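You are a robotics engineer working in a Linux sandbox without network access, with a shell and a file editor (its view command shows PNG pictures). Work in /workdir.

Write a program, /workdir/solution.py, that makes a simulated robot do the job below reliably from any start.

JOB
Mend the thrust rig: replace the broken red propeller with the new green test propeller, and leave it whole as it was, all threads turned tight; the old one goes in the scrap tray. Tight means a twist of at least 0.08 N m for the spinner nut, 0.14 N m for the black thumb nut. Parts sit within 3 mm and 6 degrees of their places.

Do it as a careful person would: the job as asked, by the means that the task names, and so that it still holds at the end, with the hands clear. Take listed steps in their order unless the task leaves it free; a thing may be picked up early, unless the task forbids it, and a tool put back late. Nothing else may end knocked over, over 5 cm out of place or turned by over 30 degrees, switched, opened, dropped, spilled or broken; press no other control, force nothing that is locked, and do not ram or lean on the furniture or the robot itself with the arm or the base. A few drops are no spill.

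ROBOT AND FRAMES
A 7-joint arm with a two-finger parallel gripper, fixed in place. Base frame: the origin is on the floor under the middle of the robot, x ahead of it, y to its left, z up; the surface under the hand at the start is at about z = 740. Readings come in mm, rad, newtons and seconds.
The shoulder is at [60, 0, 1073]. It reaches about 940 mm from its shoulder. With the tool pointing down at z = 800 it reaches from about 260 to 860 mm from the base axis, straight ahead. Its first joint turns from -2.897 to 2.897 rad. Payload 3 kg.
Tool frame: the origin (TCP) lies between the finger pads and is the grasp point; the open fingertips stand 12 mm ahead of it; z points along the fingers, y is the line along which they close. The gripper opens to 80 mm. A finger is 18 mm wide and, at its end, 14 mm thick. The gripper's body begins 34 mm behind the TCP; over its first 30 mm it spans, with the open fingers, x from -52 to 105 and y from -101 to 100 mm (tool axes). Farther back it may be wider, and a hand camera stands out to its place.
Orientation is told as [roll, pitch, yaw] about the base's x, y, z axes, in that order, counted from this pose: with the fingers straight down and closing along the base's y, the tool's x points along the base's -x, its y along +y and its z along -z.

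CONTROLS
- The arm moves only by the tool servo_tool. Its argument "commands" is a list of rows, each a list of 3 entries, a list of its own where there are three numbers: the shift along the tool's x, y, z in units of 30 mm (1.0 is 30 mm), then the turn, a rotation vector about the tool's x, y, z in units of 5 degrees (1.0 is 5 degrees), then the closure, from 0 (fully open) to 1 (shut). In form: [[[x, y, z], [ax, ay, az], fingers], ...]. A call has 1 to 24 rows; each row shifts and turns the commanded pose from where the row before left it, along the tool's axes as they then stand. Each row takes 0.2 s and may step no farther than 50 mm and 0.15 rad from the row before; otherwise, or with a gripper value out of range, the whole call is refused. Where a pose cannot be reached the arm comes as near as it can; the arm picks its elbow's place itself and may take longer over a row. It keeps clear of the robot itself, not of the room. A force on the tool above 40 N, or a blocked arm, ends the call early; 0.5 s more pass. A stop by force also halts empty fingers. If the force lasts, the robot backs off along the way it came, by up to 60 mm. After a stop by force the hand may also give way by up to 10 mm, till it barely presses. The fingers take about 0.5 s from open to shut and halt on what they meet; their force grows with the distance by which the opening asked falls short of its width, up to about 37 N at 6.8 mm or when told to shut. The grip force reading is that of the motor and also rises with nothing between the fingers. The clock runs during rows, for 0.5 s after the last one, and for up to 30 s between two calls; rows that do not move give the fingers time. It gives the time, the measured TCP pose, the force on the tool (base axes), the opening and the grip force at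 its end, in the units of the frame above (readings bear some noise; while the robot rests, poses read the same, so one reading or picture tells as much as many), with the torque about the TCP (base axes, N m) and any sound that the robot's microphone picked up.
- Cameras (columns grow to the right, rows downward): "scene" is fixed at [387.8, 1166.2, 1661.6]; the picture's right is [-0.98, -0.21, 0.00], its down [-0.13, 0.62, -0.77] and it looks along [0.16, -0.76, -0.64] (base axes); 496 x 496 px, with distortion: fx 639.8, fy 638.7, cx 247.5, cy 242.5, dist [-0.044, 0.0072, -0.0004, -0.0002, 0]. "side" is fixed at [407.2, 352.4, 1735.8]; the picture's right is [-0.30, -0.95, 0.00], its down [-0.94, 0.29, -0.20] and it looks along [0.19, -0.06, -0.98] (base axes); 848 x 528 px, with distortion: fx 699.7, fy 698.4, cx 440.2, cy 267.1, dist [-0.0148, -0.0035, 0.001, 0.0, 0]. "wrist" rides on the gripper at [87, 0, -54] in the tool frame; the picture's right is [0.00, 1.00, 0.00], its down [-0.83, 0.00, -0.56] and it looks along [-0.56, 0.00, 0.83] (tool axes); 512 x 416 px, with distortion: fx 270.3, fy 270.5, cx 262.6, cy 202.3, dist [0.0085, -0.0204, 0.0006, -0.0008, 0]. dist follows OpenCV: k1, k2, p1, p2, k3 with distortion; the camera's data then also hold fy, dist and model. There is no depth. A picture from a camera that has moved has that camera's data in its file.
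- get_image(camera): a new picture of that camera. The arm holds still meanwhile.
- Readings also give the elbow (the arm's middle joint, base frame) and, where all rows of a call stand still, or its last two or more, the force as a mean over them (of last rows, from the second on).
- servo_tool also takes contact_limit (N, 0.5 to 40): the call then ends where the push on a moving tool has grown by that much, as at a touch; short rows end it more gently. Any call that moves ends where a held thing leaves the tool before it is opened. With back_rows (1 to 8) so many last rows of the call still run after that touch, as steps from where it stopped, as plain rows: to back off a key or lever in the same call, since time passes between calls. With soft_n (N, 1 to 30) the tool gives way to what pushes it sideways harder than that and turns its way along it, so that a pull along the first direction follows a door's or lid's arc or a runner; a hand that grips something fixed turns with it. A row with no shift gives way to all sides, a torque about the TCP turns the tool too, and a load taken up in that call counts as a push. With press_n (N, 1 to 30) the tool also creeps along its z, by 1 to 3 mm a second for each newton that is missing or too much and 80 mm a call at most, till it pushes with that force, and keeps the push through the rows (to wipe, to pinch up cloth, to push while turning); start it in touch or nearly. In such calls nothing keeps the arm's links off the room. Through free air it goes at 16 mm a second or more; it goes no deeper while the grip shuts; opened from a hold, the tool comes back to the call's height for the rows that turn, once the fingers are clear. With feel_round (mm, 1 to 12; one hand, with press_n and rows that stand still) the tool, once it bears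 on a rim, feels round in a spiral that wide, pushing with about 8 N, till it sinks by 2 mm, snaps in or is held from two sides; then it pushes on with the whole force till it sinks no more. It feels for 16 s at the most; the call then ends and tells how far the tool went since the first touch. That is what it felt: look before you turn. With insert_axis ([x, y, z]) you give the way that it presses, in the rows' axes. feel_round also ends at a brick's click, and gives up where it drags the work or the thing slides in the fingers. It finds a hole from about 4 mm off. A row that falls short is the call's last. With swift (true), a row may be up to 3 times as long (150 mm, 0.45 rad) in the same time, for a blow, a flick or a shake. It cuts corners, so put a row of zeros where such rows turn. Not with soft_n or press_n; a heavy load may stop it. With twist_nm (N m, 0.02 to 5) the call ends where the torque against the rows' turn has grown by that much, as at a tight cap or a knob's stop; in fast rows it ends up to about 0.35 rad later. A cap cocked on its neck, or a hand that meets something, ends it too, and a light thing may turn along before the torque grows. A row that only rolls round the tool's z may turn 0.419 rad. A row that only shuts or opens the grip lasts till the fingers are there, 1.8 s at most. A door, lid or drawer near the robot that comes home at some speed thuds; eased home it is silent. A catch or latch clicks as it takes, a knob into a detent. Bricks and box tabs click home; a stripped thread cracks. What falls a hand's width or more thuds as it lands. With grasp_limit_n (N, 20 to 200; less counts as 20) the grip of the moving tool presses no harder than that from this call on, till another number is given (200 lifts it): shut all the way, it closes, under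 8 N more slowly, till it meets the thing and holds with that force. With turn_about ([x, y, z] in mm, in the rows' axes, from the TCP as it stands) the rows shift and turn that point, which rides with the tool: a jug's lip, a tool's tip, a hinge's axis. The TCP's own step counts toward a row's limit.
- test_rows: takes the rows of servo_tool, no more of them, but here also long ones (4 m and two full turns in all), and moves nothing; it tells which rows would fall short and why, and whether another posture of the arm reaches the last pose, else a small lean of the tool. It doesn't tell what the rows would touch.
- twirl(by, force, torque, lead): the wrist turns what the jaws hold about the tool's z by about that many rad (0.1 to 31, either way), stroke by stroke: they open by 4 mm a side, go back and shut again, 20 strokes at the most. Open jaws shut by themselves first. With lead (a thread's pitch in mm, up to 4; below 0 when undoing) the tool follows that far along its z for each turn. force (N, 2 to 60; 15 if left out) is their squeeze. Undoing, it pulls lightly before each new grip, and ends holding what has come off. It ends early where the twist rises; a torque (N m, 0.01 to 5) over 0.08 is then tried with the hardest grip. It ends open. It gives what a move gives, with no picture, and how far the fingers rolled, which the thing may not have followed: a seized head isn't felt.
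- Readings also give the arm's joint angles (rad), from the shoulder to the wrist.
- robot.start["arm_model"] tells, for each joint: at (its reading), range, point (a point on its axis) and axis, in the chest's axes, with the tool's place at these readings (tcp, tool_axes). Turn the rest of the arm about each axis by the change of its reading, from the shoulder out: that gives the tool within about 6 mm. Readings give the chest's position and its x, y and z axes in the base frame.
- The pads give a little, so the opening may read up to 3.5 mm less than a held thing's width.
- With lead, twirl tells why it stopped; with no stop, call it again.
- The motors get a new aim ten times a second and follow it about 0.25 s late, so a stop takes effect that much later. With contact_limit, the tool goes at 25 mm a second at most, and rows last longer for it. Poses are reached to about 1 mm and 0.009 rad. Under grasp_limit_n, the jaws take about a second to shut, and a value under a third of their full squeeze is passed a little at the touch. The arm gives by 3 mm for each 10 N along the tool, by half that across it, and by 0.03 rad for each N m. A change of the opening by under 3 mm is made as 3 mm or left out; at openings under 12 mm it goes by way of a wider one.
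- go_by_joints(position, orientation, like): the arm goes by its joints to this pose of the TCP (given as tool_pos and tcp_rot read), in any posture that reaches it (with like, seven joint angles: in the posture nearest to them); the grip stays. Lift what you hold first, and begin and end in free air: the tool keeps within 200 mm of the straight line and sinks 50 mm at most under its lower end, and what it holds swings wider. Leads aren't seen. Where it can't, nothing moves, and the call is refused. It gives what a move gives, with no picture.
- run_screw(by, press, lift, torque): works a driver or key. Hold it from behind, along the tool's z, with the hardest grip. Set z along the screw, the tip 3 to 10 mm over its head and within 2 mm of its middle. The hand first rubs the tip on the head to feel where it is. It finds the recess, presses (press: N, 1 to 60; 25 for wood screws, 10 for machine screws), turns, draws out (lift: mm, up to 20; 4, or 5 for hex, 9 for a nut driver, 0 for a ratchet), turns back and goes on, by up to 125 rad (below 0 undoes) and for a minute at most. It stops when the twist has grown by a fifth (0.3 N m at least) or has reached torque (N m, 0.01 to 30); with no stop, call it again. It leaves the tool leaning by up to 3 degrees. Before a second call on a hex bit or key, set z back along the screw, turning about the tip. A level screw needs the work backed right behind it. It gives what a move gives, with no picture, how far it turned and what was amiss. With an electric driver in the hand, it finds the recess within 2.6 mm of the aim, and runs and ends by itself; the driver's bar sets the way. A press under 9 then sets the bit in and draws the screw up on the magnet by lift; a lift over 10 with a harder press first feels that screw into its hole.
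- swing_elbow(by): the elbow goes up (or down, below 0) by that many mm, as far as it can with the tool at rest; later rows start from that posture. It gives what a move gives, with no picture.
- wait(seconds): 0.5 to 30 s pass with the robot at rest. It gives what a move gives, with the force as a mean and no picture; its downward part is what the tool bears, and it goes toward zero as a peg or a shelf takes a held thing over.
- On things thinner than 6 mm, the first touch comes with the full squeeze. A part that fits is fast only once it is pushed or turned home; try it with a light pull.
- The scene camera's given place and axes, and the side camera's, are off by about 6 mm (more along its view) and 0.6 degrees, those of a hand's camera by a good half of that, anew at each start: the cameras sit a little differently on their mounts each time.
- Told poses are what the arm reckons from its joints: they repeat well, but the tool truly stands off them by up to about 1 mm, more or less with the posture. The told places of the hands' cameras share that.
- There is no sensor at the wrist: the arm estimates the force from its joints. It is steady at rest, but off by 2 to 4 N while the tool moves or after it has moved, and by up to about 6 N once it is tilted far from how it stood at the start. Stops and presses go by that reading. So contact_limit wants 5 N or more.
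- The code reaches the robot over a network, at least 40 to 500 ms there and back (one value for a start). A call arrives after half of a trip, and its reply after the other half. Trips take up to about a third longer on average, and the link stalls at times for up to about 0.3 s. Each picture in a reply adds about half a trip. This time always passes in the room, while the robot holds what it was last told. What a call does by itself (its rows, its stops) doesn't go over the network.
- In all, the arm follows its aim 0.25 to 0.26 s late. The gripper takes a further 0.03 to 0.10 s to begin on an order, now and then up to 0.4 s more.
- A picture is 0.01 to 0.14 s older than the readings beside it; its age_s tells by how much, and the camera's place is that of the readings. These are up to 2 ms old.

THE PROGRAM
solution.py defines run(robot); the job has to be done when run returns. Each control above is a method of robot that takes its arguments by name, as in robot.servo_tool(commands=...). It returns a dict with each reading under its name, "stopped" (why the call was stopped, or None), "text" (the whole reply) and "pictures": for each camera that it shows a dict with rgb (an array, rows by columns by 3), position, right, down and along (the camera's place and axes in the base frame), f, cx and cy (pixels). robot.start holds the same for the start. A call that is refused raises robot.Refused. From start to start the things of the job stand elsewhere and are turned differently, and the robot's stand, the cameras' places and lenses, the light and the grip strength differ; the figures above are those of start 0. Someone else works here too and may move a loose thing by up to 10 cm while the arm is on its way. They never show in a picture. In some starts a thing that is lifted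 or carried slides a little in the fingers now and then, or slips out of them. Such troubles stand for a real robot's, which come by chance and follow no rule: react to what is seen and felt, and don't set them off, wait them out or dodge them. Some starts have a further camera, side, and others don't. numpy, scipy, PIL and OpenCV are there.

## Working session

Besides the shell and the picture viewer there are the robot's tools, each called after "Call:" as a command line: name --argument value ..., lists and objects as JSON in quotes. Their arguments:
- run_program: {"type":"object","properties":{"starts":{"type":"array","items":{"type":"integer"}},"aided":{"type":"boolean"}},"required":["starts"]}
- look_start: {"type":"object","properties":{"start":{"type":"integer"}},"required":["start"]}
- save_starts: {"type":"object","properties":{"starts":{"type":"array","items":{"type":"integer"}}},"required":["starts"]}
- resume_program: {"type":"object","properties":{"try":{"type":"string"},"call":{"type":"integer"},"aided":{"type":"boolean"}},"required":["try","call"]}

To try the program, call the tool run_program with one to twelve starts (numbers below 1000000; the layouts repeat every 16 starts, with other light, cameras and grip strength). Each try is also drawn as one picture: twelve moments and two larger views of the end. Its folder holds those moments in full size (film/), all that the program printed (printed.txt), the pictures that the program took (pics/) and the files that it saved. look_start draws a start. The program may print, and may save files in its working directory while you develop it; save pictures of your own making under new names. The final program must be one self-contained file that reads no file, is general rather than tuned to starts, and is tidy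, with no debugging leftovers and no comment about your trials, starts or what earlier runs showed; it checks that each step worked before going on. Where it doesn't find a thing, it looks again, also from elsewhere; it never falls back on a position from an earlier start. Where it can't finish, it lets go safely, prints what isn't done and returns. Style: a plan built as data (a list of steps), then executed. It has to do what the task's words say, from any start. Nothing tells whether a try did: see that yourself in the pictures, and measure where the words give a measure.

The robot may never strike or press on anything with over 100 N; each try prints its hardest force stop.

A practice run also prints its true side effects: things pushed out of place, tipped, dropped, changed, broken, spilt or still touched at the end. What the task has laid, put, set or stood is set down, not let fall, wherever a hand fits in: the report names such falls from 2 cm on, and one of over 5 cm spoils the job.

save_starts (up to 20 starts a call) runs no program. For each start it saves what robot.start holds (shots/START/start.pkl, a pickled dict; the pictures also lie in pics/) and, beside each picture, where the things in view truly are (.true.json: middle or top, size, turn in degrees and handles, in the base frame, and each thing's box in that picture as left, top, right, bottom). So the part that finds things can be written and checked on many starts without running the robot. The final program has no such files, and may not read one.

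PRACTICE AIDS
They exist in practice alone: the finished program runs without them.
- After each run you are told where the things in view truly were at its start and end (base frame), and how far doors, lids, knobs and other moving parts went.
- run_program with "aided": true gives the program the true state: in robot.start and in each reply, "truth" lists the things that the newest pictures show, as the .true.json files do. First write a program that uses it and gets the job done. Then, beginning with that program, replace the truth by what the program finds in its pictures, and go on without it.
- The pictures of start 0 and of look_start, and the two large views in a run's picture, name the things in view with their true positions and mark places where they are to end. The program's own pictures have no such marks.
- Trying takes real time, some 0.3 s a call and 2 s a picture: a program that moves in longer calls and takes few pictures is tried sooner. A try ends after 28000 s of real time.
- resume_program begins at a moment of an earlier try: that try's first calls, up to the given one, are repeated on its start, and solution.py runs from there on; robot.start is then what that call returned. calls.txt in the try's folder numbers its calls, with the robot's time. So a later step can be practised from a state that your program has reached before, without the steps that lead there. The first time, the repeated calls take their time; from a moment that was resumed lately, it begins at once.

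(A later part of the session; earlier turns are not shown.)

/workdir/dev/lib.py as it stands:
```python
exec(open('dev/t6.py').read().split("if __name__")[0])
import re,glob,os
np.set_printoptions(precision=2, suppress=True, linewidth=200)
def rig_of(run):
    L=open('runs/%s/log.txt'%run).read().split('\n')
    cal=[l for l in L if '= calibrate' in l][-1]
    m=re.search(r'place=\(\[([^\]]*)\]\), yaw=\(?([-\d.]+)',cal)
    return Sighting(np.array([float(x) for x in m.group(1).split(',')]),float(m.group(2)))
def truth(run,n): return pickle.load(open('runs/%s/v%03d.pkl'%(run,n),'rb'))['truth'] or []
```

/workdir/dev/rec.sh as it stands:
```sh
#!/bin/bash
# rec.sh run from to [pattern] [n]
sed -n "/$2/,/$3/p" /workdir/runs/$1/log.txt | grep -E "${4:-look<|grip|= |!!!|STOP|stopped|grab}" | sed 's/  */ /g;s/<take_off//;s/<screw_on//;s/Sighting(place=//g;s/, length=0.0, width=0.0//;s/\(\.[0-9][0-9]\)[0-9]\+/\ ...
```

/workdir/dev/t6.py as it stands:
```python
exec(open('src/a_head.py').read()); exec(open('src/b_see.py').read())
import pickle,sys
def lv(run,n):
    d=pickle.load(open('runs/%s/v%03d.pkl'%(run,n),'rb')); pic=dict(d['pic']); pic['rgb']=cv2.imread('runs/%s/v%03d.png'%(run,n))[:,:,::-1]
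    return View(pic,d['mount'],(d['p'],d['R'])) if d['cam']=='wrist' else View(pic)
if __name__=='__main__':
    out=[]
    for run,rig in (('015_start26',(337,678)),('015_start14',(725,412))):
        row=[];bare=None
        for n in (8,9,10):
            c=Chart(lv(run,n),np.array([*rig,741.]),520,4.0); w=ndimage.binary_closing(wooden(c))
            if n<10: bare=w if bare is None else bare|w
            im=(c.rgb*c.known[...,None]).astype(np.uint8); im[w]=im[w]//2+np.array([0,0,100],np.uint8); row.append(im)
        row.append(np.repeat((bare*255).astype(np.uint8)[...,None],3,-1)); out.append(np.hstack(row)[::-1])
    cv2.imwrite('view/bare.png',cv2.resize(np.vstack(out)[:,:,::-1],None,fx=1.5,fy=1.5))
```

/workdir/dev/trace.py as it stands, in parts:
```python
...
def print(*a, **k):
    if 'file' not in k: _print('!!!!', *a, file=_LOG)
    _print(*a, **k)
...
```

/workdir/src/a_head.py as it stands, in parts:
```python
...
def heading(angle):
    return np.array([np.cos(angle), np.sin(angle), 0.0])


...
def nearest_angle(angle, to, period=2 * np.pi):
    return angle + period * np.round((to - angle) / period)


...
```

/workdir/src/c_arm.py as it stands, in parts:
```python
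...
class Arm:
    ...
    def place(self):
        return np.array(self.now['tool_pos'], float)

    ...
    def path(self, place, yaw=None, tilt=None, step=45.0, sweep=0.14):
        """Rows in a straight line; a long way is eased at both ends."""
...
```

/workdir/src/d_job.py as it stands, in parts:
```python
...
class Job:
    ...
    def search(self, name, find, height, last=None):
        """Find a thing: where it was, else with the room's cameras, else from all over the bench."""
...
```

Call:
run_program --starts '[0,1,2,3,4,5,6,7,8,9,10,11]' --aided true

```text
start 0: the program ran to its end; ended at 1456 s after 846 calls; force stops 3, the hardest at 40 N; side effects: none; picture: runs/028_start0/film.png
truly, at the start (base frame, mm): green test propeller middle [540.0, 96.0, 762.0], turned -78.0 degrees; propeller guard middle [625.0, 412.0, 850.0], turned -90.0 degrees; spinner nut middle [625.0, 412.0, 826.0], turned -90.0 degrees; black thumb nut middle [625.0, 330.0, 850.0], turned -90.0 degrees; black thumb nut middle [625.0, 494.0, 850.0], turned -90.0 degrees; broken red propeller middle [634.0, 418.0, 811.0], turned -145.0 degrees; scrap tray top [686.0, 221.0, 744.0], turned 92.0 degrees; propeller peg middle [540.0, 96.0, 753.0], turned -78.0 degrees
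truly, at the end (base frame, mm): green test propeller middle [540.0, 96.0, 762.0], turned -78.0 degrees; propeller guard middle [399.0, 419.0, 751.0], turned -88.0 degrees; spinner nut middle [385.0, 256.0, 750.0], turned 178.0 degrees; black thumb nut middle [478.0, 256.0, 746.0], turned -177.0 degrees; black thumb nut middle [477.0, 568.0, 746.0], turned -180.0 degrees; broken red propeller middle [351.0, 625.0, 744.0], turned 3.0 degrees; scrap tray top [686.0, 221.0, 744.0], turned 92.0 degrees; timer battery middle [550.0, 640.0, 751.0], turned -82.0 degrees; timer cover middle [698.0, 642.0, 758.0], turned 0.0 degrees; yellow receiver card middle [712.0, 848.0, 763.0], turned -90.0 degrees
DROP 0 red propeller [-97.  -0.  62.] [([-85, 2, 7], -125, 27)]
recover 0: stopped in row 1: the force on the tool passed its limit at 40 N (the readings are from after the stop); the commanded pose is now the measured one
recover 0: the red propeller slipped from the fingers
recover 0: stopped in row 1: the force on the tool passed its limit at 40 N (the readings are from after the stop); the commanded pose is now the measured one
  ok 162 s [([-275, 219, 4], 164, 180)]
take: the jaws did not get the red propeller
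DROP 1 red propeller [-92.   0.  77.] [([-113, -1, 8], -160, 173)]
  ok 42 s [([-269, 202, 30], 179, 174)]
take: the red propeller is not to be seen
DROP 2 red propeller [-137.    0.   77.] [([-141, 33, 5], -140, 166)]
  ok 44 s [([-259, 219, 4], -138, 180)]
DROP 3 red propeller [-50.  -0. 119.] [([-104, 51, 3], -68, 0)]
  ok 51 s [([-271, 219, 3], -56, 0)]
DROP 4 red propeller [-19.  -1. 120.] [([-54, 20, 12], 53, 180)]
recover 4: the red propeller slipped from the fingers
  ok 84 s [([-269, 217, 4], -75, 180)]
DROP 5 red propeller [-23.   0. 119.] [([-46, 65, 11], -7, 0)]
  ok 52 s [([-270, 212, 3], -6, 0)]
DROP 6 red propeller [-18.   1. 120.] [([-68, 38, 11], 72, 0)]
recover 6: stopped in row 1: the force on the tool passed its limit at 40 N (the readings are from after the stop); the commanded pose is now the measured one
  ok 84 s [([-274, 212, 3], 3, 0)]
The rig is mended.

start 1: the program ran to its end; ended at 1177 s after 610 calls; force stops 0; side effects: none; picture: runs/028_start1/film.png
truly, at the start (base frame, mm): green test propeller middle [681.0, 66.0, 762.0], turned -111.0 degrees; propeller guard middle [675.0, 412.0, 850.0], turned -90.0 degrees; spinner nut middle [675.0, 412.0, 826.0], turned -90.0 degrees; black thumb nut middle [675.0, 330.0, 850.0], turned -90.0 degrees; black thumb nut middle [675.0, 494.0, 850.0], turned -90.0 degrees; broken red propeller middle [684.0, 418.0, 811.0], turned -145.0 degrees; scrap tray top [579.0, 241.0, 744.0], turned -177.0 degrees
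truly, at the end (base frame, mm): green test propeller middle [681.0, 66.0, 762.0], turned -111.0 degrees; propeller guard middle [474.0, 424.0, 751.0], turned -92.0 degrees; spinner nut middle [675.0, 412.0, 826.0], turned -90.0 degrees; black thumb nut middle [503.0, 581.0, 746.0], turned -180.0 degrees; black thumb nut middle [427.0, 273.0, 746.0], turned 179.0 degrees; broken red propeller middle [677.0, 423.0, 811.0], turned -99.0 degrees; scrap tray top [579.0, 241.0, 744.0], turned -177.0 degrees; scrap tray middle [579.0, 241.0, 755.0], turned -177.0 degrees; timer battery middle [600.0, 640.0, 751.0], turned -82.0 degrees; timer cover middle [748.0, 642.0, 758.0], turned 0.0 degrees; propeller peg middle [681.0, 66.0, 753.0], turned -111.0 degrees; thrust rig leaflet middle [913.0, 319.0, 873.0], turned -79.0 degrees
DROP 0 guard [-21.  -0. 147.] [([-25, 12, 66], -87, 43)]
  ok 78 s [([-200, 12, 10], -78, 0)]
DROP 1 guard [-50.   0. 147.] [([-56, -1, 56], -91, 45)]
  ok 82 s [([-200, 12, 10], -91, 0)]
DROP 2 guard [-82.   1. 130.] [([-87, 2, 23], -86, 11)]
  ok 55 s [([-200, 13, 10], -86, 0)]
take: the jaws did not get the guard
DROP 3 guard [-131.   -0.   72.] [([-132, 0, 14], -85, 4)]
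  ok 52 s [([-200, 12, 10], -85, 0)]
DROP 4 guard [-65.  -1. 130.] [([-90, -1, 23], -94, 11)]
  ok 56 s [([-200, 12, 10], -94, 0)]
DROP 5 guard [-144.    1.   72.] [([-144, 0, 10], -90, 0)]
  ok 42 s [([-199, 11, 10], -90, 0)]
DROP 6 guard [-64.   1. 147.] [([-91, 3, 23], -92, 11)]
  ok 47 s [([-201, 12, 10], -92, 0)]
The rig is mended.

start 2: the program ran to its end; ended at 1404 s after 746 calls; force stops 0; side effects: none; picture: runs/028_start2/film.png
truly, at the start (base frame, mm): green test propeller middle [630.0, 231.0, 762.0], turned -81.0 degrees; propeller guard middle [725.0, 412.0, 850.0], turned -90.0 degrees; spinner nut middle [725.0, 412.0, 826.0], turned -90.0 degrees; black thumb nut middle [725.0, 330.0, 850.0], turned -90.0 degrees; black thumb nut middle [725.0, 494.0, 850.0], turned -90.0 degrees; broken red propeller middle [734.0, 418.0, 811.0], turned -145.0 degrees; scrap tray top [790.0, 90.0, 744.0], turned -90.0 degrees
truly, at the end (base frame, mm): green test propeller middle [675.0, 412.0, 752.0], turned -144.0 degrees; propeller guard middle [452.0, 422.0, 751.0], turned -74.0 degrees; spinner nut middle [658.0, 95.0, 750.0], turned -178.0 degrees; black thumb nut middle [514.0, 573.0, 746.0], turned 178.0 degrees; black thumb nut middle [501.0, 256.0, 746.0], turned -77.0 degrees; broken red propeller middle [779.0, 80.0, 748.0], turned 81.0 degrees; scrap tray top [790.0, 90.0, 744.0], turned -90.0 degrees; propeller peg middle [630.0, 231.0, 753.0], turned -81.0 degrees; timer battery middle [650.0, 640.0, 751.0], turned -82.0 degrees; timer cover middle [798.0, 642.0, 758.0], turned 0.0 degrees; scrap tray middle [790.0, 90.0, 755.0], turned -90.0 degrees; thrust rig leaflet middle [991.0, 320.0, 873.0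], turned -83.0 degrees
DROP 0 green propeller [-150.   -0.   61.] [([-148, 1, 7], -143, 0)]
  ok 95 s [([-212, -289, 2], -150, 0)]
DROP 1 green propeller [-21.  -0. 105.] [([-85, 41, 6], -135, 31)]
  ok 93 s [([-211, -291, 2], -150, 0)]
DROP 2 green propeller [-138.   -0.   62.] [([-138, -1, 2], -161, 0)]
  ok 90 s [([-211, -288, 2], -161, 0)]
DROP 3 green propeller [-50.   1. 106.] [([-50, 0, 10], -144, 0)]
recover 3: the jaws did not get the green propeller
recover 3: the jaws did not get the green propeller
recover 3: the jaws did not get the green propeller
recover 3: the jaws did not get the green propeller
recover 3: stopped in row 21: the force on the tool changed by as much as was asked; the commanded pose now lies on the row's line, as far along as the tool got
recover 3: the jaws did not get the green propeller
recover 3: the jaws did not get the green propeller
recover 3: the jaws did not get the green propeller
Stopped at "drops": GiveUp('8 tries failed').
Not done: drops.

start 3: the program ran to its end; ended at 1319 s after 777 calls; force stops 1, the hardest at 40 N; side effects: ts broken was dropped, not set down; picture: runs/028_start3/film.png
truly, at the start (base frame, mm): green test propeller middle [508.0, 259.0, 762.0], turned -116.0 degrees; propeller guard middle [675.0, 462.0, 850.0], turned -90.0 degrees; spinner nut middle [675.0, 462.0, 826.0], turned -90.0 degrees; black thumb nut middle [675.0, 380.0, 850.0], turned -90.0 degrees; black thumb nut middle [675.0, 544.0, 850.0], turned -90.0 degrees; broken red propeller middle [684.0, 468.0, 811.0], turned -145.0 degrees; scrap tray top [740.0, 140.0, 744.0], turned -90.0 degrees; propeller peg middle [508.0, 259.0, 753.0], turned -116.0 degrees
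truly, at the end (base frame, mm): green test propeller middle [508.0, 259.0, 762.0], turned -116.0 degrees; propeller guard middle [491.0, 460.0, 751.0], turned -95.0 degrees; spinner nut middle [394.0, 325.0, 750.0], turned 176.0 degrees; black thumb nut middle [446.0, 616.0, 746.0], turned -175.0 degrees; black thumb nut middle [608.0, 172.0, 746.0], turned -49.0 degrees; broken red propeller middle [659.0, 489.0, 753.0], turned -121.0 degrees; scrap tray top [740.0, 140.0, 744.0], turned -90.0 degrees; propeller peg middle [508.0, 259.0, 753.0], turned -116.0 degrees; timer battery middle [600.0, 690.0, 751.0], turned -82.0 degrees; timer cover middle [748.0, 692.0, 758.0], turned 0.0 degrees; thrust rig leaflet middle [963.0, 384.0, 873.0], turned -85.0 degrees; scrap tray middle [740.0, 140.0, 755.0], turned -90.0 degrees
DROP 0 red propeller [-37.  -1. 106.] [([-52, 67, 12], -135, 180)]
  ok 56 s [([-249, -349, 4], -167, 180)]
DROP 1 red propeller [-101.    1.   76.] [([-110, 12, 5], -130, 166)]
  ok 54 s [([-244, -347, 4], -126, 180)]
DROP 2 red propeller [-83.  -0. 104.] [([-98, 31, 9], -147, 175)]
  ok 49 s [([-252, -352, 4], -163, 180)]
DROP 3 red propeller [-140.   -0.   76.] [([-137, 1, 8], -149, 180)]
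recover 3: stopped in row 2: the force on the tool passed its limit at 40 N (the readings are from after the stop); the commanded pose is now the measured one
  ok 92 s [([-246, -354, 4], -150, 180)]
DROP 4 red propeller [-106.   -0.   77.] [([-113, -1, 6], -101, 90)]
recover 4: the jaws did not get the red propeller
  ok 86 s [([-266, -359, 4], -145, 180)]
DROP 5 red propeller [-144.    0.   76.] [([-142, -3, 8], -136, 180)]
recover 5: stopped in row 4: the force on the tool changed by as much as was asked; the commanded pose now lies on the row's line, as far along as the tool got
  ok 75 s [([-247, -354, 4], -148, 180)]
DROP 6 red propeller [-37.  -0. 120.] [([-16, 27, 12], -121, 180)]
recover 6: there is no room for the hand at the red propeller
recover 6: there is no room for the hand at the red propeller
recover 6: there is no room for the hand at the red propeller
recover 6: there is no room for the hand at the red propeller
recover 6: there is no room for the hand at the red propeller
recover 6: there is no room for the hand at the red propeller
recover 6: there is no room for the hand at the red propeller
recover 6: there is no room for the hand at the red propeller
Stopped at "drops": GiveUp('8 tries failed').
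Not done: drops.

start 4: the program ran to its end; ended at 2090 s after 1120 calls; force stops 2, the hardest at 40 N; side effects: none; picture: runs/028_start4/film.png
truly, at the start (base frame, mm): green test propeller middle [528.0, 253.0, 762.0], turned -72.0 degrees; propeller guard middle [675.0, 462.0, 850.0], turned -90.0 degrees; spinner nut middle [675.0, 462.0, 826.0], turned -90.0 degrees; black thumb nut middle [675.0, 380.0, 850.0], turned -90.0 degrees; black thumb nut middle [675.0, 544.0, 850.0], turned -90.0 degrees; broken red propeller middle [684.0, 468.0, 811.0], turned -145.0 degrees; scrap tray top [740.0, 140.0, 744.0], turned -90.0 degrees; propeller peg middle [528.0, 253.0, 753.0], turned -72.0 degrees
truly, at the end (base frame, mm): green test propeller middle [398.0, 169.0, 747.0], turned 114.0 degrees; propeller guard middle [454.0, 550.0, 751.0], turned -99.0 degrees; spinner nut middle [613.0, 137.0, 750.0], turned 176.0 degrees; black thumb nut middle [441.0, 637.0, 746.0], turned -178.0 degrees; black thumb nut middle [415.0, 313.0, 746.0], turned -72.0 degrees; broken red propeller middle [732.0, 153.0, 748.0], turned -93.0 degrees; scrap tray top [740.0, 140.0, 744.0], turned -90.0 degrees; propeller peg middle [541.0, 254.0, 753.0], turned -87.0 degrees; scrap tray middle [740.0, 140.0, 755.0], turned -90.0 degrees
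DROP 0 green propeller [-118.   -1.   62.] [([-119, 1, 5], -120, 16)]
recover 0: the jaws did not get the green propeller
  ok 200 s [([-268, -307, 4], -71, 180)]
DROP 1 green propeller [-62.  -0. 106.] [([-62, 1, 12], -145, 180)]
recover 1: the jaws did not get the green propeller
recover 1: the jaws did not get the green propeller
recover 1: stopped in row 2: the force on the tool passed its limit at 40 N (the readings are from after the stop); the commanded pose is now the measured one
recover 1: the jaws did not get the green propeller
recover 1: stopped in row 21: the force on the tool changed by as much as was asked; the commanded pose now lies on the row's line, as far along as the tool got
  ok 297 s [([-268, -307, 4], 175, 180)]
DROP 2 green propeller [-77.  -0.  90.] [([-118, 22, 3], -76, 0)]
  ok 100 s [([-274, -307, 3], -94, 0)]
DROP 3 green propeller [-120.    0.   61.] [([-115, -14, 5], -150, 175)]
  ok 95 s [([-269, -301, 4], -170, 180)]
DROP 4 green propeller [-97.  -1.  64.] [([-108, 8, 4], -110, 180)]
  ok 119 s [([-268, -307, 4], -110, 180)]
DROP 5 green propeller [-21.  -0. 105.] [([-111, 42, 6], -163, 9)]
  ok 98 s [([-268, -308, 3], -162, 0)]
DROP 6 green propeller [-86.   1.  91.] [([-85, -2, 7], -144, 31)]
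recover 6: the green propeller slipped from the fingers
recover 6: the green propeller is not where it was seen
recover 6: the green propeller is not where it was seen
recover 6: the green propeller is not where it was seen
recover 6: the green propeller is not where it was seen
recover 6: the green propeller is not where it was seen
recover 6: the green propeller is not where it was seen
recover 6: the green propeller is not where it was seen
Stopped at "drops": GiveUp('8 tries failed').
Not done: drops.

start 5: the program ran to its end; ended at 1125 s after 592 calls; force stops 0; side effects: none; picture: runs/028_start5/film.png
truly, at the start (base frame, mm): green test propeller middle [651.0, 120.0, 762.0], turned -92.0 degrees; propeller guard middle [725.0, 412.0, 850.0], turned -90.0 degrees; spinner nut middle [725.0, 412.0, 826.0], turned -90.0 degrees; black thumb nut middle [725.0, 330.0, 850.0], turned -90.0 degrees; black thumb nut middle [725.0, 494.0, 850.0], turned -90.0 degrees; broken red propeller middle [734.0, 418.0, 811.0], turned -145.0 degrees; scrap tray top [790.0, 90.0, 744.0], turned -90.0 degrees; propeller peg middle [651.0, 120.0, 753.0], turned -92.0 degrees
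truly, at the end (base frame, mm): green test propeller middle [651.0, 120.0, 762.0], turned -92.0 degrees; propeller guard middle [526.0, 412.0, 751.0], turned -88.0 degrees; spinner nut middle [725.0, 412.0, 826.0], turned -90.0 degrees; black thumb nut middle [578.0, 255.0, 746.0], turned 180.0 degrees; black thumb nut middle [513.0, 572.0, 746.0], turned -66.0 degrees; broken red propeller middle [724.0, 423.0, 811.0], turned -82.0 degrees; scrap tray top [790.0, 90.0, 744.0], turned -90.0 degrees; timer battery middle [650.0, 640.0, 751.0], turned -82.0 degrees; propeller peg middle [651.0, 120.0, 753.0], turned -92.0 degrees; timer cover middle [798.0, 642.0, 758.0], turned 0.0 degrees; scrap tray middle [790.0, 90.0, 755.0], turned -90.0 degrees
DROP 0 guard [-89.   0. 131.] [([-95, -8, 23], -93, 11)]
  ok 58 s [([-201, 1, 10], -93, 0)]
DROP 1 guard [-41.   0. 148.] [([-92, -1, 23], -89, 10)]
  ok 52 s [([-200, 1, 10], -88, 0)]
DROP 2 guard [-103.   -0.  130.] [([-102, 0, 20], -86, 9)]
  ok 52 s [([-200, 1, 10], -86, 0)]
DROP 3 guard [-42.   1. 146.] [([-26, 8, 67], -87, 44)]
  ok 81 s [([-201, 1, 10], -84, 0)]
DROP 4 guard [-52.  -0. 148.] [([-90, -8, 23], -87, 11)]
  ok 49 s [([-201, 1, 10], -87, 0)]
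DROP 5 guard [-59.  -1. 148.] [([-79, -1, 41], -88, 28)]
  ok 63 s [([-199, 1, 10], -89, 0)]
DROP 6 guard [-78.  -0. 130.] [([-93, 0, 23], -89, 10)]
  ok 54 s [([-199, 1, 10], -88, 0)]
The rig is mended.

start 6: the program ran to its end; ended at 1319 s after 743 calls; force stops 1, the hardest at 40 N; side effects: none; picture: runs/028_start6/film.png
truly, at the start (base frame, mm): green test propeller middle [661.0, 73.0, 762.0], turned -91.0 degrees; propeller guard middle [725.0, 412.0, 850.0], turned -90.0 degrees; spinner nut middle [725.0, 412.0, 826.0], turned -90.0 degrees; black thumb nut middle [725.0, 330.0, 850.0], turned -90.0 degrees; black thumb nut middle [725.0, 494.0, 850.0], turned -90.0 degrees; broken red propeller middle [734.0, 418.0, 811.0], turned -145.0 degrees; scrap tray top [790.0, 90.0, 744.0], turned -90.0 degrees
truly, at the end (base frame, mm): green test propeller middle [661.0, 73.0, 762.0], turned -91.0 degrees; propeller guard middle [517.0, 463.0, 751.0], turned -129.0 degrees; spinner nut middle [513.0, 572.0, 750.0], turned 172.0 degrees; black thumb nut middle [657.0, 208.0, 746.0], turned 170.0 degrees; black thumb nut middle [577.0, 256.0, 746.0], turned -43.0 degrees; broken red propeller middle [455.0, 215.0, 747.0], turned 61.0 degrees; scrap tray top [790.0, 90.0, 744.0], turned -90.0 degrees; propeller peg middle [661.0, 73.0, 753.0], turned -91.0 degrees; scrap tray middle [790.0, 90.0, 755.0], turned -90.0 degrees
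DROP 0 red propeller [-16.   0. 105.] [([-42, 35, 11], -136, 0)]
recover 0: stopped in row 1: the force on the tool passed its limit at 40 N (the readings are from after the stop); the commanded pose is now the measured one
  ok 88 s [([-268, -207, 3], -179, 0)]
DROP 1 red propeller [-106.    1.   76.] [([-111, -6, 8], -158, 31)]
  ok 47 s [([-264, -199, 3], -155, 0)]
DROP 2 red propeller [-79.  -1. 104.] [([-110, -23, 4], -73, 180)]
  ok 47 s [([-273, -203, 4], -42, 180)]
DROP 3 red propeller [-77.   0. 104.] [([-100, -2, 4], 65, 180)]
recover 3: the jaws did not get the red propeller
recover 3: the jaws did not get the red propeller
  ok 127 s [([-257, -208, 4], 32, 180)]
take: the jaws did not get the red propeller
DROP 4 red propeller [-120.    0.   79.] [([-107, 9, 6], 27, 165)]
  ok 45 s [([-273, -211, 4], 29, 180)]
DROP 5 red propeller [-70.   1. 120.] [([-70, -10, 11], 10, 0)]
  ok 54 s [([-276, -208, 3], -12, 0)]
DROP 6 red propeller [-132.    0.   76.] [([-146, 12, 4], 62, 180)]
  ok 48 s [([-270, -197, 6], 61, 90)]
The rig is mended.

start 7: the program ran to its end; ended at 1212 s after 651 calls; force stops 3, the hardest at 40 N; side effects: ts broken was dropped, not set down; picture: runs/028_start7/film.png
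truly, at the start (base frame, mm): green test propeller middle [595.0, 191.0, 762.0], turned -122.0 degrees; propeller guard middle [675.0, 462.0, 850.0], turned -90.0 degrees; spinner nut middle [675.0, 462.0, 826.0], turned -90.0 degrees; black thumb nut middle [675.0, 380.0, 850.0], turned -90.0 degrees; black thumb nut middle [675.0, 544.0, 850.0], turned -90.0 degrees; broken red propeller middle [684.0, 468.0, 811.0], turned -145.0 degrees; scrap tray top [729.0, 216.0, 744.0], turned -102.0 degrees
truly, at the end (base frame, mm): green test propeller middle [595.0, 191.0, 762.0], turned -122.0 degrees; propeller guard middle [476.0, 464.0, 751.0], turned -87.0 degrees; spinner nut middle [436.0, 303.0, 750.0], turned 178.0 degrees; black thumb nut middle [527.0, 305.0, 746.0], turned -175.0 degrees; black thumb nut middle [447.0, 619.0, 746.0], turned -160.0 degrees; broken red propeller middle [625.0, 463.0, 753.0], turned -144.0 degrees; scrap tray top [729.0, 216.0, 744.0], turned -102.0 degrees; timer battery middle [600.0, 690.0, 751.0], turned -82.0 degrees; timer cover middle [748.0, 692.0, 758.0], turned 0.0 degrees; scrap tray middle [729.0, 216.0, 755.0], turned -102.0 degrees; propeller peg middle [595.0, 191.0, 753.0], turned -122.0 degrees; thrust rig leaflet middle [960.0, 309.0, 873.0], turned -94.0 degrees
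DROP 0 red propeller [-77.  -1.  90.] [([-57, 13, 12], -140, 0)]
recover 0: the jaws did not get the red propeller
recover 0: the jaws did not get the red propeller
recover 0: the jaws did not get the red propeller
recover 0: stopped in row 1: the force on the tool passed its limit at 40 N (the readings are from after the stop); the commanded pose is now the measured one
recover 0: stopped in row 1: the force on the tool passed its limit at 40 N (the readings are from after the stop); the commanded pose is now the measured one
recover 0: the red propeller did not come to stand
  ok 258 s [([-203, -378, 7], 148, 90)]
DROP 1 red propeller [-113.   -0.   77.] [([-95, -1, 10], -160, 177)]
  ok 44 s [([-199, -370, 5], -178, 180)]
DROP 2 red propeller [-54.  -0. 120.] [([-51, 1, 12], -144, 180)]
recover 2: the jaws did not get the red propeller
recover 2: stopped in row 12: the force on the tool passed its limit at 40 N (the readings are from after the stop); the commanded pose is now the measured one
recover 2: the jaws did not get the red propeller
recover 2: the jaws did not get the red propeller
recover 2: stopped in row 21: the force on the tool changed by as much as was asked; the commanded pose now lies on the row's line, as far along as the tool got
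recover 2: the jaws did not get the red propeller
recover 2: the jaws did not get the red propeller
recover 2: the jaws did not get the red propeller
Stopped at "drops": GiveUp('8 tries failed').
Not done: drops.

start 8: the program ran to its end; ended at 1271 s after 703 calls; force stops 3, the hardest at 40 N; side effects: none; picture: runs/028_start8/film.png
truly, at the start (base frame, mm): green test propeller middle [593.0, 330.0, 762.0], turned -79.0 degrees; propeller guard middle [433.0, 592.0, 850.0], turned -45.0 degrees; spinner nut middle [433.0, 592.0, 826.0], turned -45.0 degrees; black thumb nut middle [491.0, 534.0, 850.0], turned -45.0 degrees; black thumb nut middle [375.0, 650.0, 850.0], turned -45.0 degrees; broken red propeller middle [435.0, 603.0, 811.0], turned -100.0 degrees; scrap tray top [707.0, 410.0, 744.0], turned -45.0 degrees
truly, at the end (base frame, mm): green test propeller middle [593.0, 330.0, 762.0], turned -79.0 degrees; propeller guard middle [289.0, 448.0, 751.0], turned -46.0 degrees; spinner nut middle [393.0, 328.0, 750.0], turned -145.0 degrees; black thumb nut middle [470.0, 379.0, 746.0], turned -136.0 degrees; black thumb nut middle [217.0, 593.0, 746.0], turned -137.0 degrees; broken red propeller middle [355.0, 557.0, 744.0], turned -44.0 degrees; scrap tray top [707.0, 410.0, 744.0], turned -45.0 degrees; timer battery middle [219.0, 700.0, 751.0], turned -37.0 degrees; propeller peg middle [593.0, 330.0, 753.0], turned -79.0 degrees; timer cover middle [322.0, 806.0, 758.0], turned 45.0 degrees; scrap tray middle [707.0, 410.0, 755.0], turned -45.0 degrees; thrust rig leaflet middle [717.0, 733.0, 873.0], turned -46.0 degrees
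take off the guard: stopped in row 20: the held thing left the tool; the commanded pose is now the measured one
DROP 0 red propeller [-54.   0. 106.] [([-55, 17, 15], -158, 90)]
  ok 58 s [([-197, 277, 7], -160, 90)]
DROP 1 red propeller [-43.   0. 120.] [([-50, 38, 13], -178, 180)]
  ok 53 s [([-189, 280, 5], -177, 180)]
DROP 2 red propeller [-35.   1. 120.] [([-61, 19, 12], -101, 0)]
  ok 50 s [([-185, 285, 4], -136, 0)]
DROP 3 red propeller [-89.  -0.  85.] [([-95, 10, 9], -153, 18)]
  ok 49 s [([-196, 277, 4], -169, 0)]
DROP 4 red propeller [-74.   1. 104.] [([-92, 5, 4], -98, 0)]
recover 4: stopped in row 1: the force on the tool passed its limit at 40 N (the readings are from after the stop); the commanded pose is now the measured one
recover 4: stopped in row 1: the force on the tool passed its limit at 40 N (the readings are from after the stop); the commanded pose is now the measured one
recover 4: the jaws did not get the red propeller
recover 4: stopped in row 1: the force on the tool passed its limit at 40 N (the readings are from after the stop); the commanded pose is now the measured one
recover 4: the jaws did not get the red propeller
recover 4: the jaws did not get the red propeller
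recover 4: the jaws did not get the red propeller
recover 4: the jaws did not get the red propeller
Stopped at "drops": GiveUp('8 tries failed').
Not done: drops.

start 9: the program ran to its end; ended at 1023 s after 595 calls; force stops 0; side effects: none; picture: runs/028_start9/film.png
truly, at the start (base frame, mm): green test propeller middle [499.0, 103.0, 762.0], turned -96.0 degrees; propeller guard middle [625.0, 362.0, 850.0], turned -90.0 degrees; spinner nut middle [625.0, 362.0, 826.0], turned -90.0 degrees; black thumb nut middle [625.0, 280.0, 850.0], turned -90.0 degrees; black thumb nut middle [625.0, 444.0, 850.0], turned -90.0 degrees; broken red propeller middle [634.0, 368.0, 811.0], turned -145.0 degrees; scrap tray top [690.0, 40.0, 744.0], turned -90.0 degrees; propeller peg middle [499.0, 103.0, 753.0], turned -96.0 degrees
truly, at the end (base frame, mm): green test propeller middle [499.0, 103.0, 762.0], turned -96.0 degrees; propeller guard middle [425.0, 362.0, 751.0], turned -92.0 degrees; spinner nut middle [625.0, 362.0, 826.0], turned -90.0 degrees; black thumb nut middle [477.0, 517.0, 746.0], turned -180.0 degrees; black thumb nut middle [417.0, 203.0, 746.0], turned 178.0 degrees; broken red propeller middle [623.0, 373.0, 811.0], turned -75.0 degrees; scrap tray top [690.0, 40.0, 744.0], turned -90.0 degrees; timer battery middle [550.0, 590.0, 751.0], turned -82.0 degrees; timer cover middle [698.0, 592.0, 758.0], turned 0.0 degrees; scrap tray middle [690.0, 40.0, 755.0], turned -90.0 degrees
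DROP 0 guard [-42.   0. 147.] [([-51, 3, 54], -88, 43)]
  ok 67 s [([-198, 0, 10], -82, 0)]
DROP 1 guard [-35.  -0. 148.] [([-96, 0, 23], -85, 10)]
  ok 46 s [([-201, 0, 10], -85, 0)]
DROP 2 guard [-145.   -1.   71.] [([-146, 0, 10], -109, 0)]
  ok 38 s [([-200, 0, 10], -109, 0)]
DROP 3 guard [-90.  -0. 131.] [([-97, 6, 21], -96, 9)]
  ok 52 s [([-201, 0, 10], -96, 0)]
DROP 4 guard [-129.    0.   71.] [([-131, 0, 14], -88, 4)]
  ok 41 s [([-201, 0, 10], -88, 0)]
DROP 5 guard [-54.  -0. 148.] [([-85, -3, 34], -88, 21)]
  ok 52 s [([-201, 1, 10], -88, 0)]
DROP 6 guard [-59.  -0. 147.] [([-93, -1, 23], -93, 11)]
  ok 54 s [([-201, 0, 10], -92, 0)]
The rig is mended.

start 10: the program ran to its end; ended at 967 s after 493 calls; force stops 3, the hardest at 46 N; side effects: none; picture: runs/028_start10/film.png
truly, at the start (base frame, mm): green test propeller middle [334.0, 398.0, 762.0], turned -70.0 degrees; propeller guard middle [292.0, 663.0, 850.0], turned -45.0 degrees; spinner nut middle [292.0, 663.0, 826.0], turned -45.0 degrees; black thumb nut middle [350.0, 605.0, 850.0], turned -45.0 degrees; black thumb nut middle [234.0, 721.0, 850.0], turned -45.0 degrees; broken red propeller middle [294.0, 674.0, 811.0], turned -100.0 degrees; scrap tray top [566.0, 481.0, 744.0], turned -45.0 degrees; propeller peg middle [334.0, 398.0, 753.0], turned -70.0 degrees
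truly, at the end (base frame, mm): green test propeller middle [264.0, 615.0, 752.0], turned -108.0 degrees; propeller guard middle [148.0, 518.0, 751.0], turned -45.0 degrees; spinner nut middle [8.0, 727.0, 750.0], turned -135.0 degrees; black thumb nut middle [77.0, 664.0, 746.0], turned -148.0 degrees; black thumb nut middle [7.0, 598.0, 746.0], turned -135.0 degrees; broken red propeller middle [567.0, 466.0, 748.0], turned 135.0 degrees; scrap tray top [566.0, 481.0, 744.0], turned -45.0 degrees; propeller peg middle [334.0, 398.0, 753.0], turned -70.0 degrees; timer battery middle [78.0, 771.0, 751.0], turned -37.0 degrees; timer cover middle [181.0, 877.0, 758.0], turned 45.0 degrees; scrap tray middle [566.0, 481.0, 755.0], turned -45.0 degrees; thrust rig leaflet middle [580.0, 779.0, 873.0], turned -44.0 degrees
take off the spinner nut: stopped in row 14: the held thing left the tool; the commanded pose is now the measured one
DROP 0 green propeller [-63.  -1. 105.] [([-62, -1, 12], -144, 0)]
recover 0: the jaws did not get the green propeller
recover 0: the jaws did not get the green propeller
recover 0: the jaws did not get the green propeller
recover 0: the jaws did not get the green propeller
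recover 0: the jaws did not get the green propeller
recover 0: the jaws did not get the green propeller
recover 0: stopped in row 1: the force on the tool passed its limit at 44 N (the readings are from after the stop); the commanded pose is now the measured one
recover 0: stopped in row 1: the force on the tool passed its limit at 46 N (the readings are from after the stop); the commanded pose is now the measured one
Stopped at "drops": GiveUp('8 tries failed').
Not done: drops.

start 11: the program ran to its end; ended at 1094 s after 634 calls; force stops 0; side effects: none; picture: runs/028_start11/film.png
truly, at the start (base frame, mm): green test propeller middle [522.0, 187.0, 762.0], turned -116.0 degrees; propeller guard middle [625.0, 412.0, 850.0], turned -90.0 degrees; spinner nut middle [625.0, 412.0, 826.0], turned -90.0 degrees; black thumb nut middle [625.0, 330.0, 850.0], turned -90.0 degrees; black thumb nut middle [625.0, 494.0, 850.0], turned -90.0 degrees; broken red propeller middle [634.0, 418.0, 811.0], turned -145.0 degrees; scrap tray top [690.0, 90.0, 744.0], turned -90.0 degrees; propeller peg middle [522.0, 187.0, 753.0], turned -116.0 degrees; scrap tray middle [690.0, 90.0, 755.0], turned -90.0 degrees
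truly, at the end (base frame, mm): green test propeller middle [522.0, 187.0, 762.0], turned -116.0 degrees; propeller guard middle [412.0, 426.0, 751.0], turned -80.0 degrees; black thumb nut middle [478.0, 567.0, 746.0], turned -178.0 degrees; black thumb nut middle [410.0, 251.0, 746.0], turned 179.0 degrees; broken red propeller middle [437.0, 58.0, 747.0], turned 40.0 degrees; scrap tray top [690.0, 90.0, 744.0], turned -90.0 degrees; propeller peg middle [522.0, 187.0, 753.0], turned -116.0 degrees; scrap tray middle [690.0, 90.0, 755.0], turned -90.0 degrees
DROP 0 red propeller [-116.   -1.   61.] [([-110, 8, 7], -142, 24)]
  ok 45 s [([-186, -360, 3], -179, 0)]
DROP 1 red propeller [-85.  -0. 104.] [([-87, -2, 7], -144, 25)]
  ok 46 s [([-194, -358, 3], 174, 0)]
DROP 2 red propeller [-119.   -1.   76.] [([-118, 1, 3], -128, 0)]
  ok 52 s [([-194, -360, 3], -127, 0)]
DROP 3 red propeller [-141.   -1.   76.] [([-131, -2, 5], -139, 17)]
  ok 47 s [([-187, -355, 3], -139, 0)]
DROP 4 red propeller [-114.    0.   75.] [([-127, 14, 6], -63, 90)]
  ok 48 s [([-195, -380, 4], -80, 180)]
DROP 5 red propeller [-137.   -0.   76.] [([-152, -18, 6], 20, 17)]
  ok 45 s [([-190, -361, 3], 39, 0)]
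carry stopped in row 5: the held thing left the tool; the commanded pose is now the measured one
The rig is mended.
```

```bash
cd /workdir; for s in 0 6 8; do echo "== $s"; grep -B6 -E '^!!!!.*(40 N)' runs/028_start$s/log.txt | grep -vE 'creep|^--|!!!!' | sed 's/  */ /g;s/stopped in row/STOP/;s/the force on the tool.*//;s/ q[-0-9.,]* / /;s/ Tz [-0-9.]*//' | head -12| cut -c1-170; done; echo; dev/rec.sh 028_start10 'DROPAT 0' 'Stopped' 'roomiest|grab<|touch<|!!!|STOP|look wrist' 32
```

```text
== 0
 298 546.7 grab<hold<take_off conta=7 [538.1 413.4 760. ] y3.40 [ 9.8 -39. ] F [-4.5 -1.3 5.1] op 52.8 g 0.2 
 299 547.7 touch<grab<hold conta=5 [538.1 413.4 759.9] y3.40 [ 9.8 -39.1] F [-3.3 -0.9 7.2] op 52.8 g 0.5 
 300 548.7 touch<grab<hold [538.1 413.4 759.7] y3.40 [ 9.6 -39.4] F [-3.8 -1.1 11. ] op 52.8 g 0.0 
 301 549.5 touch<grab<hold [538.1 413.4 759.7] y3.40 [ 9.6 -39.2] F [-3.8 -1. 9.4] op 52.8 g 0.1 
 = touch 759.7
 302 550.7 grip<grab<hold grasp=200 [539.4 412.7 764.5] y3.40 [ 9.6 -39.6] F [-4.7 -2.8 10.4] op 2.0 g 36.7 STOP 1: 
 340 622.8 grab<hold<take_off conta=7 [545.6 424.7 762.5] y2.96 [ -2.8 -16.7] F [-0.2 0.1 0.3] op 30.0 g 0.0 
 341 625.1 touch<grab<hold conta=5 [545.6 424.6 760.2] y2.96 [ -2.9 -17.1] F [-0.1 -0.5 1.5] op 30.0 g 0.0 STOP 9: 
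 342 626.1 touch<grab<hold [545. 424.6 759.9] y2.96 [ -2.6 -17.1] F [-1. -1.3 4.8] op 30.0 g 0.1 
 343 626.9 touch<grab<hold [544.7 424.6 760. ] y2.96 [ -2.8 -17.1] F [-0.7 -0.3 0.9] op 30.0 g 0.0 
 = touch 759.9
 344 628.2 grip<grab<hold grasp=200 [543.8 426.2 766.7] y2.96 [ -2.6 -17.1] F [-2.4 -1.3 3.9] op 1.6 g 37.1 STOP 1: 
== 6
 295 548.4 grab<hold<take_off conta=7 [680.1 444.3 762.6] y3.22 [ 0.5 -8.5] F [ 1.9 -0.5 0.8] op 52.6 g 0.2 
 296 550.4 touch<grab<hold conta=5 [680.3 444.3 761.7] y3.22 [ 0.5 -8.5] F [ 2.2 -1.5 -0.1] op 52.6 g 0.1 STOP 7: 
 297 551.4 touch<grab<hold [680.5 444.5 761.6] y3.22 [ 0.7 -8.5] F [ 1.8 -1.7 2.5] op 52.6 g 0.1 
 298 552.3 touch<grab<hold [680.5 444.5 761.6] y3.22 [ 0.7 -8.5] F [ 2.3 -1.7 1.6] op 52.6 g 0.1 
 = touch 761.6
 299 553.3 grip<grab<hold grasp=200 [679.8 444.4 761.6] y3.22 [ 0.7 -8.5] F [ 1.9 -1.4 2.7] op 14.0 g 34.7 STOP 1: 
== 8
 560 1000.6 grab<hold<take_off conta=7 [367.2 524.8 761.1] y-0.23 [0.1 0.1] F [-0.6 -0.1 -0.1] op 52.5 g 0.1 
 561 1002.4 touch<grab<hold conta=5 [367.2 524.9 759.9] y-0.23 [0.1 0.1] F [-0.5 0.6 0.3] op 52.5 g 0.1 STOP 5: 
 562 1003.4 touch<grab<hold [367.2 525. 759.8] y-0.23 [0.3 0. ] F [-1.4 -0.7 3.9] op 52.5 g 0.0 
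 563 1004.3 touch<grab<hold [367.2 524.6 759.9] y-0.23 [0.2 0.1] F [-0.8 1.2 0. ] op 52.7 g 0.2 
 = touch 759.8
 564 1005.2 grip<grab<hold grasp=200 [367.2 524.7 760.2] y-0.23 [0.3 0. ] F [-1.6 0.3 3.5] op 34.6 g 0.1 STOP 1: 
 578 1032.6 grab<hold<take_off conta=7 [368.9 523.1 760.6] y2.93 [-0. -0.1] F [-1.3 0.1 0.1] op 52.7 g 0.0 
 579 1034.2 touch<grab<hold conta=5 [369. 523.2 760.1] y2.93 [ 0.1 -0.1] F [-1.2 0. 0.2] op 52.7 g 0.0 STOP 5: 
 580 1035.3 touch<grab<hold [369. 523.3 760. ] y2.93 [ 0.1 -0.1] F [-2.1 -1.6 4.4] op 52.5 g 0.1 
 581 1036.1 touch<grab<hold [369. 523.3 760.1] y2.93 [ 0.1 -0.1] F [-1.8 -0.9 2.7] op 52.5 g 0.1 
 = touch 760.0
 582 1037.0 grip<grab<hold grasp=200 [368.5 523. 760.1] y2.93 [ 0.4 -0.2] F [-1.9 -1.2 4.6] op 30.9 g 0.0 STOP 1: 

 = roomiest (([247.23, 614.77, 762.17]), 1.07, ([ 0.31, -0.17, 0. ]))
 349 680.5 grab<lay_free<pick_propeller [228.3 599.2 915.8] y0.78 [0. 0.4] F [2.8 2.9 0.7] op 42.9 g 0.1 
 350 683.1 travel<grab<lay_free [219.7 564.4 917.5] y1.07 [17.9 -9.6] F [0.1 1.4 0.9] op 42.9 g 0.0 
 353 692.4 grab<lay_free<pick_propeller conta=7 [245.1 610.4 773.8] y1.07 [17.8 -9.6] F [0.6 1.1 3.5] op 42.9 g 0.0 STOP 3: (contact)
 354 694.1 touch<grab<lay_free conta=5 [245.3 610.1 773.7] y1.07 [17.8 -9.7] F [0.8 0.8 4.1] op 42.9 g 0.1 STOP 5: (contact)
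 355 695.3 touch<grab<lay_free [245.3 610.2 773.7] y1.07 [17.7 -9.8] F [0.3 0.1 6.8] op 42.9 g 0.1 
 356 696.3 touch<grab<lay_free [245.3 610.2 773.7] y1.07 [17.8 -9.7] F [0.5 0.8 5.8] op 42.9 g 0.0 
 357 697.6 grip<grab<lay_free grasp=200 [245.4 611.1 773.3] y1.07 [17.7 -9.8] F [1. 1.8 3.5] op 0.0 g 28.9 
!!!! recover 0: the jaws did not get the green propeller
 358 697.6 v071 look wrist [('green tes', [248, 618, 752], -99, 0)]
 = roomiest (([247.24, 615.16, 761.96]), 4.21, ([ 0.26, -0.14, -0. ]))
 367 714.6 grab<lay_free<pick_propeller [228.5 598.4 915.8] y0.78 [ 0.4 -0. ] F [-0.9 0.3 2.4] op 42.9 g 0.1 
 368 718.4 travel<grab<lay_free [224.3 573.8 914.2] y4.22 [14.9 -7.8] F [1.7 1.8 1.9] op 42.9 g 0.1 
 371 727.6 grab<lay_free<pick_propeller conta=7 [244.3 611.7 773.7] y4.22 [14.7 -7.8] F [2.3 1.6 2. ] op 42.9 g 0.1 STOP 4: (contact)
 372 729.5 touch<grab<lay_free conta=5 [244.4 611.6 773.6] y4.22 [14.7 -7.8] F [2.2 1.1 2.1] op 42.9 g 0.4 STOP 5: (contact)
 373 730.6 touch<grab<lay_free [244.4 611.6 773.5] y4.22 [14.8 -8. ] F [1.8 0.7 4.9] op 42.9 g 0.0 
 374 731.6 touch<grab<lay_free [244.4 611.6 773.6] y4.22 [14.8 -8. ] F [2. 1.1 3.8] op 42.9 g 0.0 
 375 732.9 grip<grab<lay_free grasp=200 [244.7 611.4 773.3] y4.22 [15.1 -8. ] F [1.6 1.5 1.9] op 0.0 g 28.2 
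!!!! recover 0: the jaws did not get the green propeller
 376 732.9 v074 look wrist [('green tes', [248, 618, 752], -99, 0)]
 = roomiest (([246.45, 614.77, 762.56]), 3.86, ([ 0.33, -0.37, -0. ]))
 388 755.5 grab<lay_free<pick_propeller [227.6 599.2 915.4] y0.78 [0.4 0. ] F [0.1 3.3 0.5] op 52.1 g 0.1 
 389 759.5 travel<grab<lay_free [179.6 555.3 926.7] y3.87 [ 18.9 -21.5] F [1.7 2.3 0.9] op 52.1 g 0.0 
 392 770.1 grab<lay_free<pick_propeller conta=7 [244.2 612.1 769. ] y3.87 [ 18.8 -21.5] F [2. 3.4 1.3] op 52.1 g 0.0 STOP 6: (contact)
 393 771.6 touch<grab<lay_free conta=5 [244.1 612. 768.9] y3.87 [ 18.8 -21.5] F [1.7 3. 1.1] op 52.1 g 0.1 STOP 4: (contact)
 394 772.8 touch<grab<lay_free [244.1 612. 768.8] y3.87 [ 18.8 -21.7] F [1.7 2.3 5. ] op 52.1 g 0.8 
 395 773.7 touch<grab<lay_free [244.1 612. 768.8] y3.87 [ 18.9 -21.6] F [1.9 2.7 3.5] op 52.1 g 0.1 
 396 775.3 grip<grab<lay_free grasp=200 [244.3 612.5 768.2] y3.87 [ 18.6 -21.5] F [2.3 3.2 1.1] op 0.0 g 28.5 
!!!! recover 0: the jaws did not get the green propeller
 397 775.3 v077 look wrist [('green tes', [264, 616, 752], -119, 0)]
 = roomiest (([266.32, 616.86, 762.17]), 0.86, ([ 0.27, -0.23, 0. ]))
 406 794.5 grab<lay_free<pick_propeller [228.6 598.8 915.3] y0.78 [0.2 0.1] F [ 1.4 0.4 -0.2] op 42.9 g 0.1 
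```

```bash
cd /workdir; ls -d runs/* | sed 's/_start.*//' | sort | uniq -c | tr '\n' ' '; echo; cat > /tmp/b.py <<'E'
import sys
exec(open('dev/lib.py').read())
n=0
for d in sorted(glob.glob('runs/01[5-9]_*')+glob.glob('runs/02*_*')):
    run=d.split('/')[-1]
    if not os.path.exists(d+'/log.txt'): continue
    L=open(d+'/log.txt').read().split('\n')
    try: rig=rig_of(run)
    except Exception: continue
    n+=1
    f=nearest_angle(rig.yaw+np.pi/2,np.arctan2(rig.place[1],rig.place[0]-60),np.pi)
    loc=lambda p:np.array([(np.array(p)-rig.place)@heading(f),(np.array(p)-rig.place)@heading(f+np.pi/2),p[2]-740]).round()
    step=''
    for i,l in enumerate(L):
        if l.startswith('####'): step=l[5:]
        if not l.startswith('!!!!') and 'left the tool' in l and not any('DROPAT' in x for x in L[i:i+4]) and not any('_drop' in x or 'cut' in x for x in L[i:i+1]):
            p=[float(x) for x in re.search(r'\[([^\]]*)\]',l).group(1).split()]
            print(run,step[:34],l.split()[2][:22],loc(p))
print(n)
E
python /tmp/b.py
```

```text
      1 runs/002       1 runs/003       1 runs/004       2 runs/005       1 runs/006       1 runs/007       1 runs/008       1 runs/009       3 runs/010       8 runs/011       4 runs/012       1 runs/013       1 runs/014       4 runs/015      12 runs/016      12 runs/017       1 runs/018       1 runs/019      10 runs/020       1 runs/021       1 runs/022      12 runs/023       3 runs/024       1 runs/025      12 runs/026      12 runs/027      12 runs/028 
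016_start11 take off the far thumb nut t=162 travel<set_aside<take_ [-141.  -67.  165.]
016_start11 screw the near thumb nut on tight  travel<start_thread<sc [-168.  225.  166.]
016_start11 screw the near thumb nut on tight  travel<start_thread<sc [-217. -157.  166.]
016_start15 screw the near thumb nut on tight  rise<travel<start_thre [-159. -162.   77.]
016_start2 take off the far thumb nut t=189 lift<unscrew<take_off [ -2.  81. 140.]
016_start2 put the red propeller in the scrap travel<look_at<search [  29. -251.  187.]
016_start7 take off the far thumb nut t=166 travel<set_aside<take_ [-125.  121.  166.]
016_start7 screw the far thumb nut on tight t travel<start_thread<sc [-81. 107. 165.]
016_start8 take off the far thumb nut t=177 travel<set_aside<take_ [-70. 126. 166.]
017_start2 take off the near thumb nut t=55 carry<lower_onto<set_a [-127.   63.   79.]
017_start22 put the red propeller in the scrap carry<lower_onto<scrap [ 10. -57. 141.]
017_start7 put the guard on its posts t=679 carry<mount_guard [-187.    0.   40.]
026_start31 take off the spinner nut t=386 carry<lower_onto<set_a [-214. -100.   66.]
026_start32 take off the far thumb nut t=209 carry<lower_onto<set_a [-123.  125.   43.]
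028_start10 take off the spinner nut t=395 carry<lower_onto<set_a [-134.    1.   67.]
028_start8 take off the guard t=316 carry<lower_onto<set_a [-176.    0.   58.]
90
```

```bash
cd /workdir; cat dev/t13.py; grep -n "survey_bench\|free_spot" runs/027_start4/log.txt | cut -c1-140
```

```text
exec(open('dev/lib.py').read()); exec(open('src/c_arm.py').read()); exec(open('src/d_job.py').read())
class R: pass
class Done(Exception): pass
def job_for(run):
    r=R(); r.start=pickle.load(open('shots/%d/start.pkl'%(int(run.split('start')[1])%16),'rb')); j=Job(r)
    j.rig=rig_of(run); j.bench=j.rig.place[2]-99; b=j.arm.bearing(j.rig.place)
    j.rig.yaw=nearest_angle(j.rig.yaw,b,np.pi); j.away=nearest_angle(j.rig.yaw+np.pi/2,b,np.pi)
    j.tray=Sighting(np.array([0,-900,0.])); j.clutter=np.zeros((0,3))
    for p in j.parts.values(): p.home=j.level(j.rig.place+heading(j.rig.yaw)*p.along,p.seat); p.place,p.yaw=p.home,j.rig.yaw
    def stop(): raise Done
    j.rise=stop
    return j
for d in sorted(glob.glob('runs/020_*')+glob.glob('runs/023_*')):
    run=d[5:]; L=open(d+'/log.txt').read().split('\n')
    for i,l in enumerate(L):
        if not l.startswith('DROPAT') or 'guard' in l: continue
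        name=re.search(r'(near thumb nut|far thumb nut|spinner nut|red propeller|green propeller)',l).group(1)
        j=job_for(run); part=j.parts[name]; far=np.array([0,-2000,0.])
        ov=[int(x.split()[2][1:]) for x in L[i:] if 'look<overview' in x][:2]
        pre=[int(x.split()[2][1:]) for x in L[:i] if 'look<overview' in x][-2:]
        if not ov: continue
        T=truth(run,ov[-1])+truth(run,ov[0]); T0=sum((truth(run,n) for n in pre),[])
        key=name.split()[-2]
        c=[t for t in T if key in t['name'] and t['centre'][2]<790 and apart(t['centre'],j.rig.place)<200 and all(np.linalg.norm(np.array(t['centre'])-u['centre'])>5 for u in T0 if key in u['name'])]
        if not c: continue
        t=c[0]
        if not part.along:
            for n in ('guard','near thumb nut','far thumb nut'): j.parts[n].place=far
        j.parts['green propeller'].place=far; j.parts['red propeller'].yaw=j.rig.yaw-0.96
        if part.colour: j.parts['red propeller'].place=far; j.parts['spinner nut'].place=far
        p=np.array(t['centre'],float); seen=Sighting(p,np.radians(t['yaw']),eye=p+UP*300)
        loc=(spin(-j.away)@(p-j.level(j.rig.place,0))).round()
        try: j.grab(part,seen)
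        except Done:
            place,yaw,tilt=j.vain_grips[-1]; S=j.solids(part); g=hand_gaps(S[S[:,2]>place[2]-hover(tilt)+1],place,yaw,tilt,part.wide+part.margin)
            print(run,name,loc,'tilt',t['tilt'],'| yaw %.2f pitch %.2f'%(yaw-j.away,np.dot(tilt,pitched(yaw,1))),'askew %.2f'%nearest_angle(yaw-seen.yaw,0,np.pi) if part.colour else '','z %.0f'%(place[2]-j.bench),'body %.1f fingers %.1f'%(g[:6].min(),g[6:].min()))
        except Trouble as e: print(run,name,loc,e)
33:  23   39.1 travel<look_at<survey_bench  [ 389.5  562.2 1061.3] y-0.01 [ 0.3 -0. ] F [ 0.9 -0.8 -1.3] Tz 0.01 op 79.9 g 0.1 q0.9,0.3,0.2,
34:  24   39.1 v008 look<look_at<survey_bench wrist 
35:  25   42.7 travel<look_at<survey_bench  [ 390.2  281.6 1062.5] y0.00 [-0.3 -0.2] F [ 1.  -1.6 -1.4] Tz 0.03 op 79.9 g 0.0 q0.7,-0.3,0.0,
36:  26   42.7 v009 look<look_at<survey_bench wrist 
49:            = free_spot [475.18 461.47 740.8 ]
50:            = free_spot [447.18 617.47 740.8 ]
51:            = free_spot [415.18 313.47 740.8 ]
52:            = free_spot [611.18 141.47 740.8 ]
```

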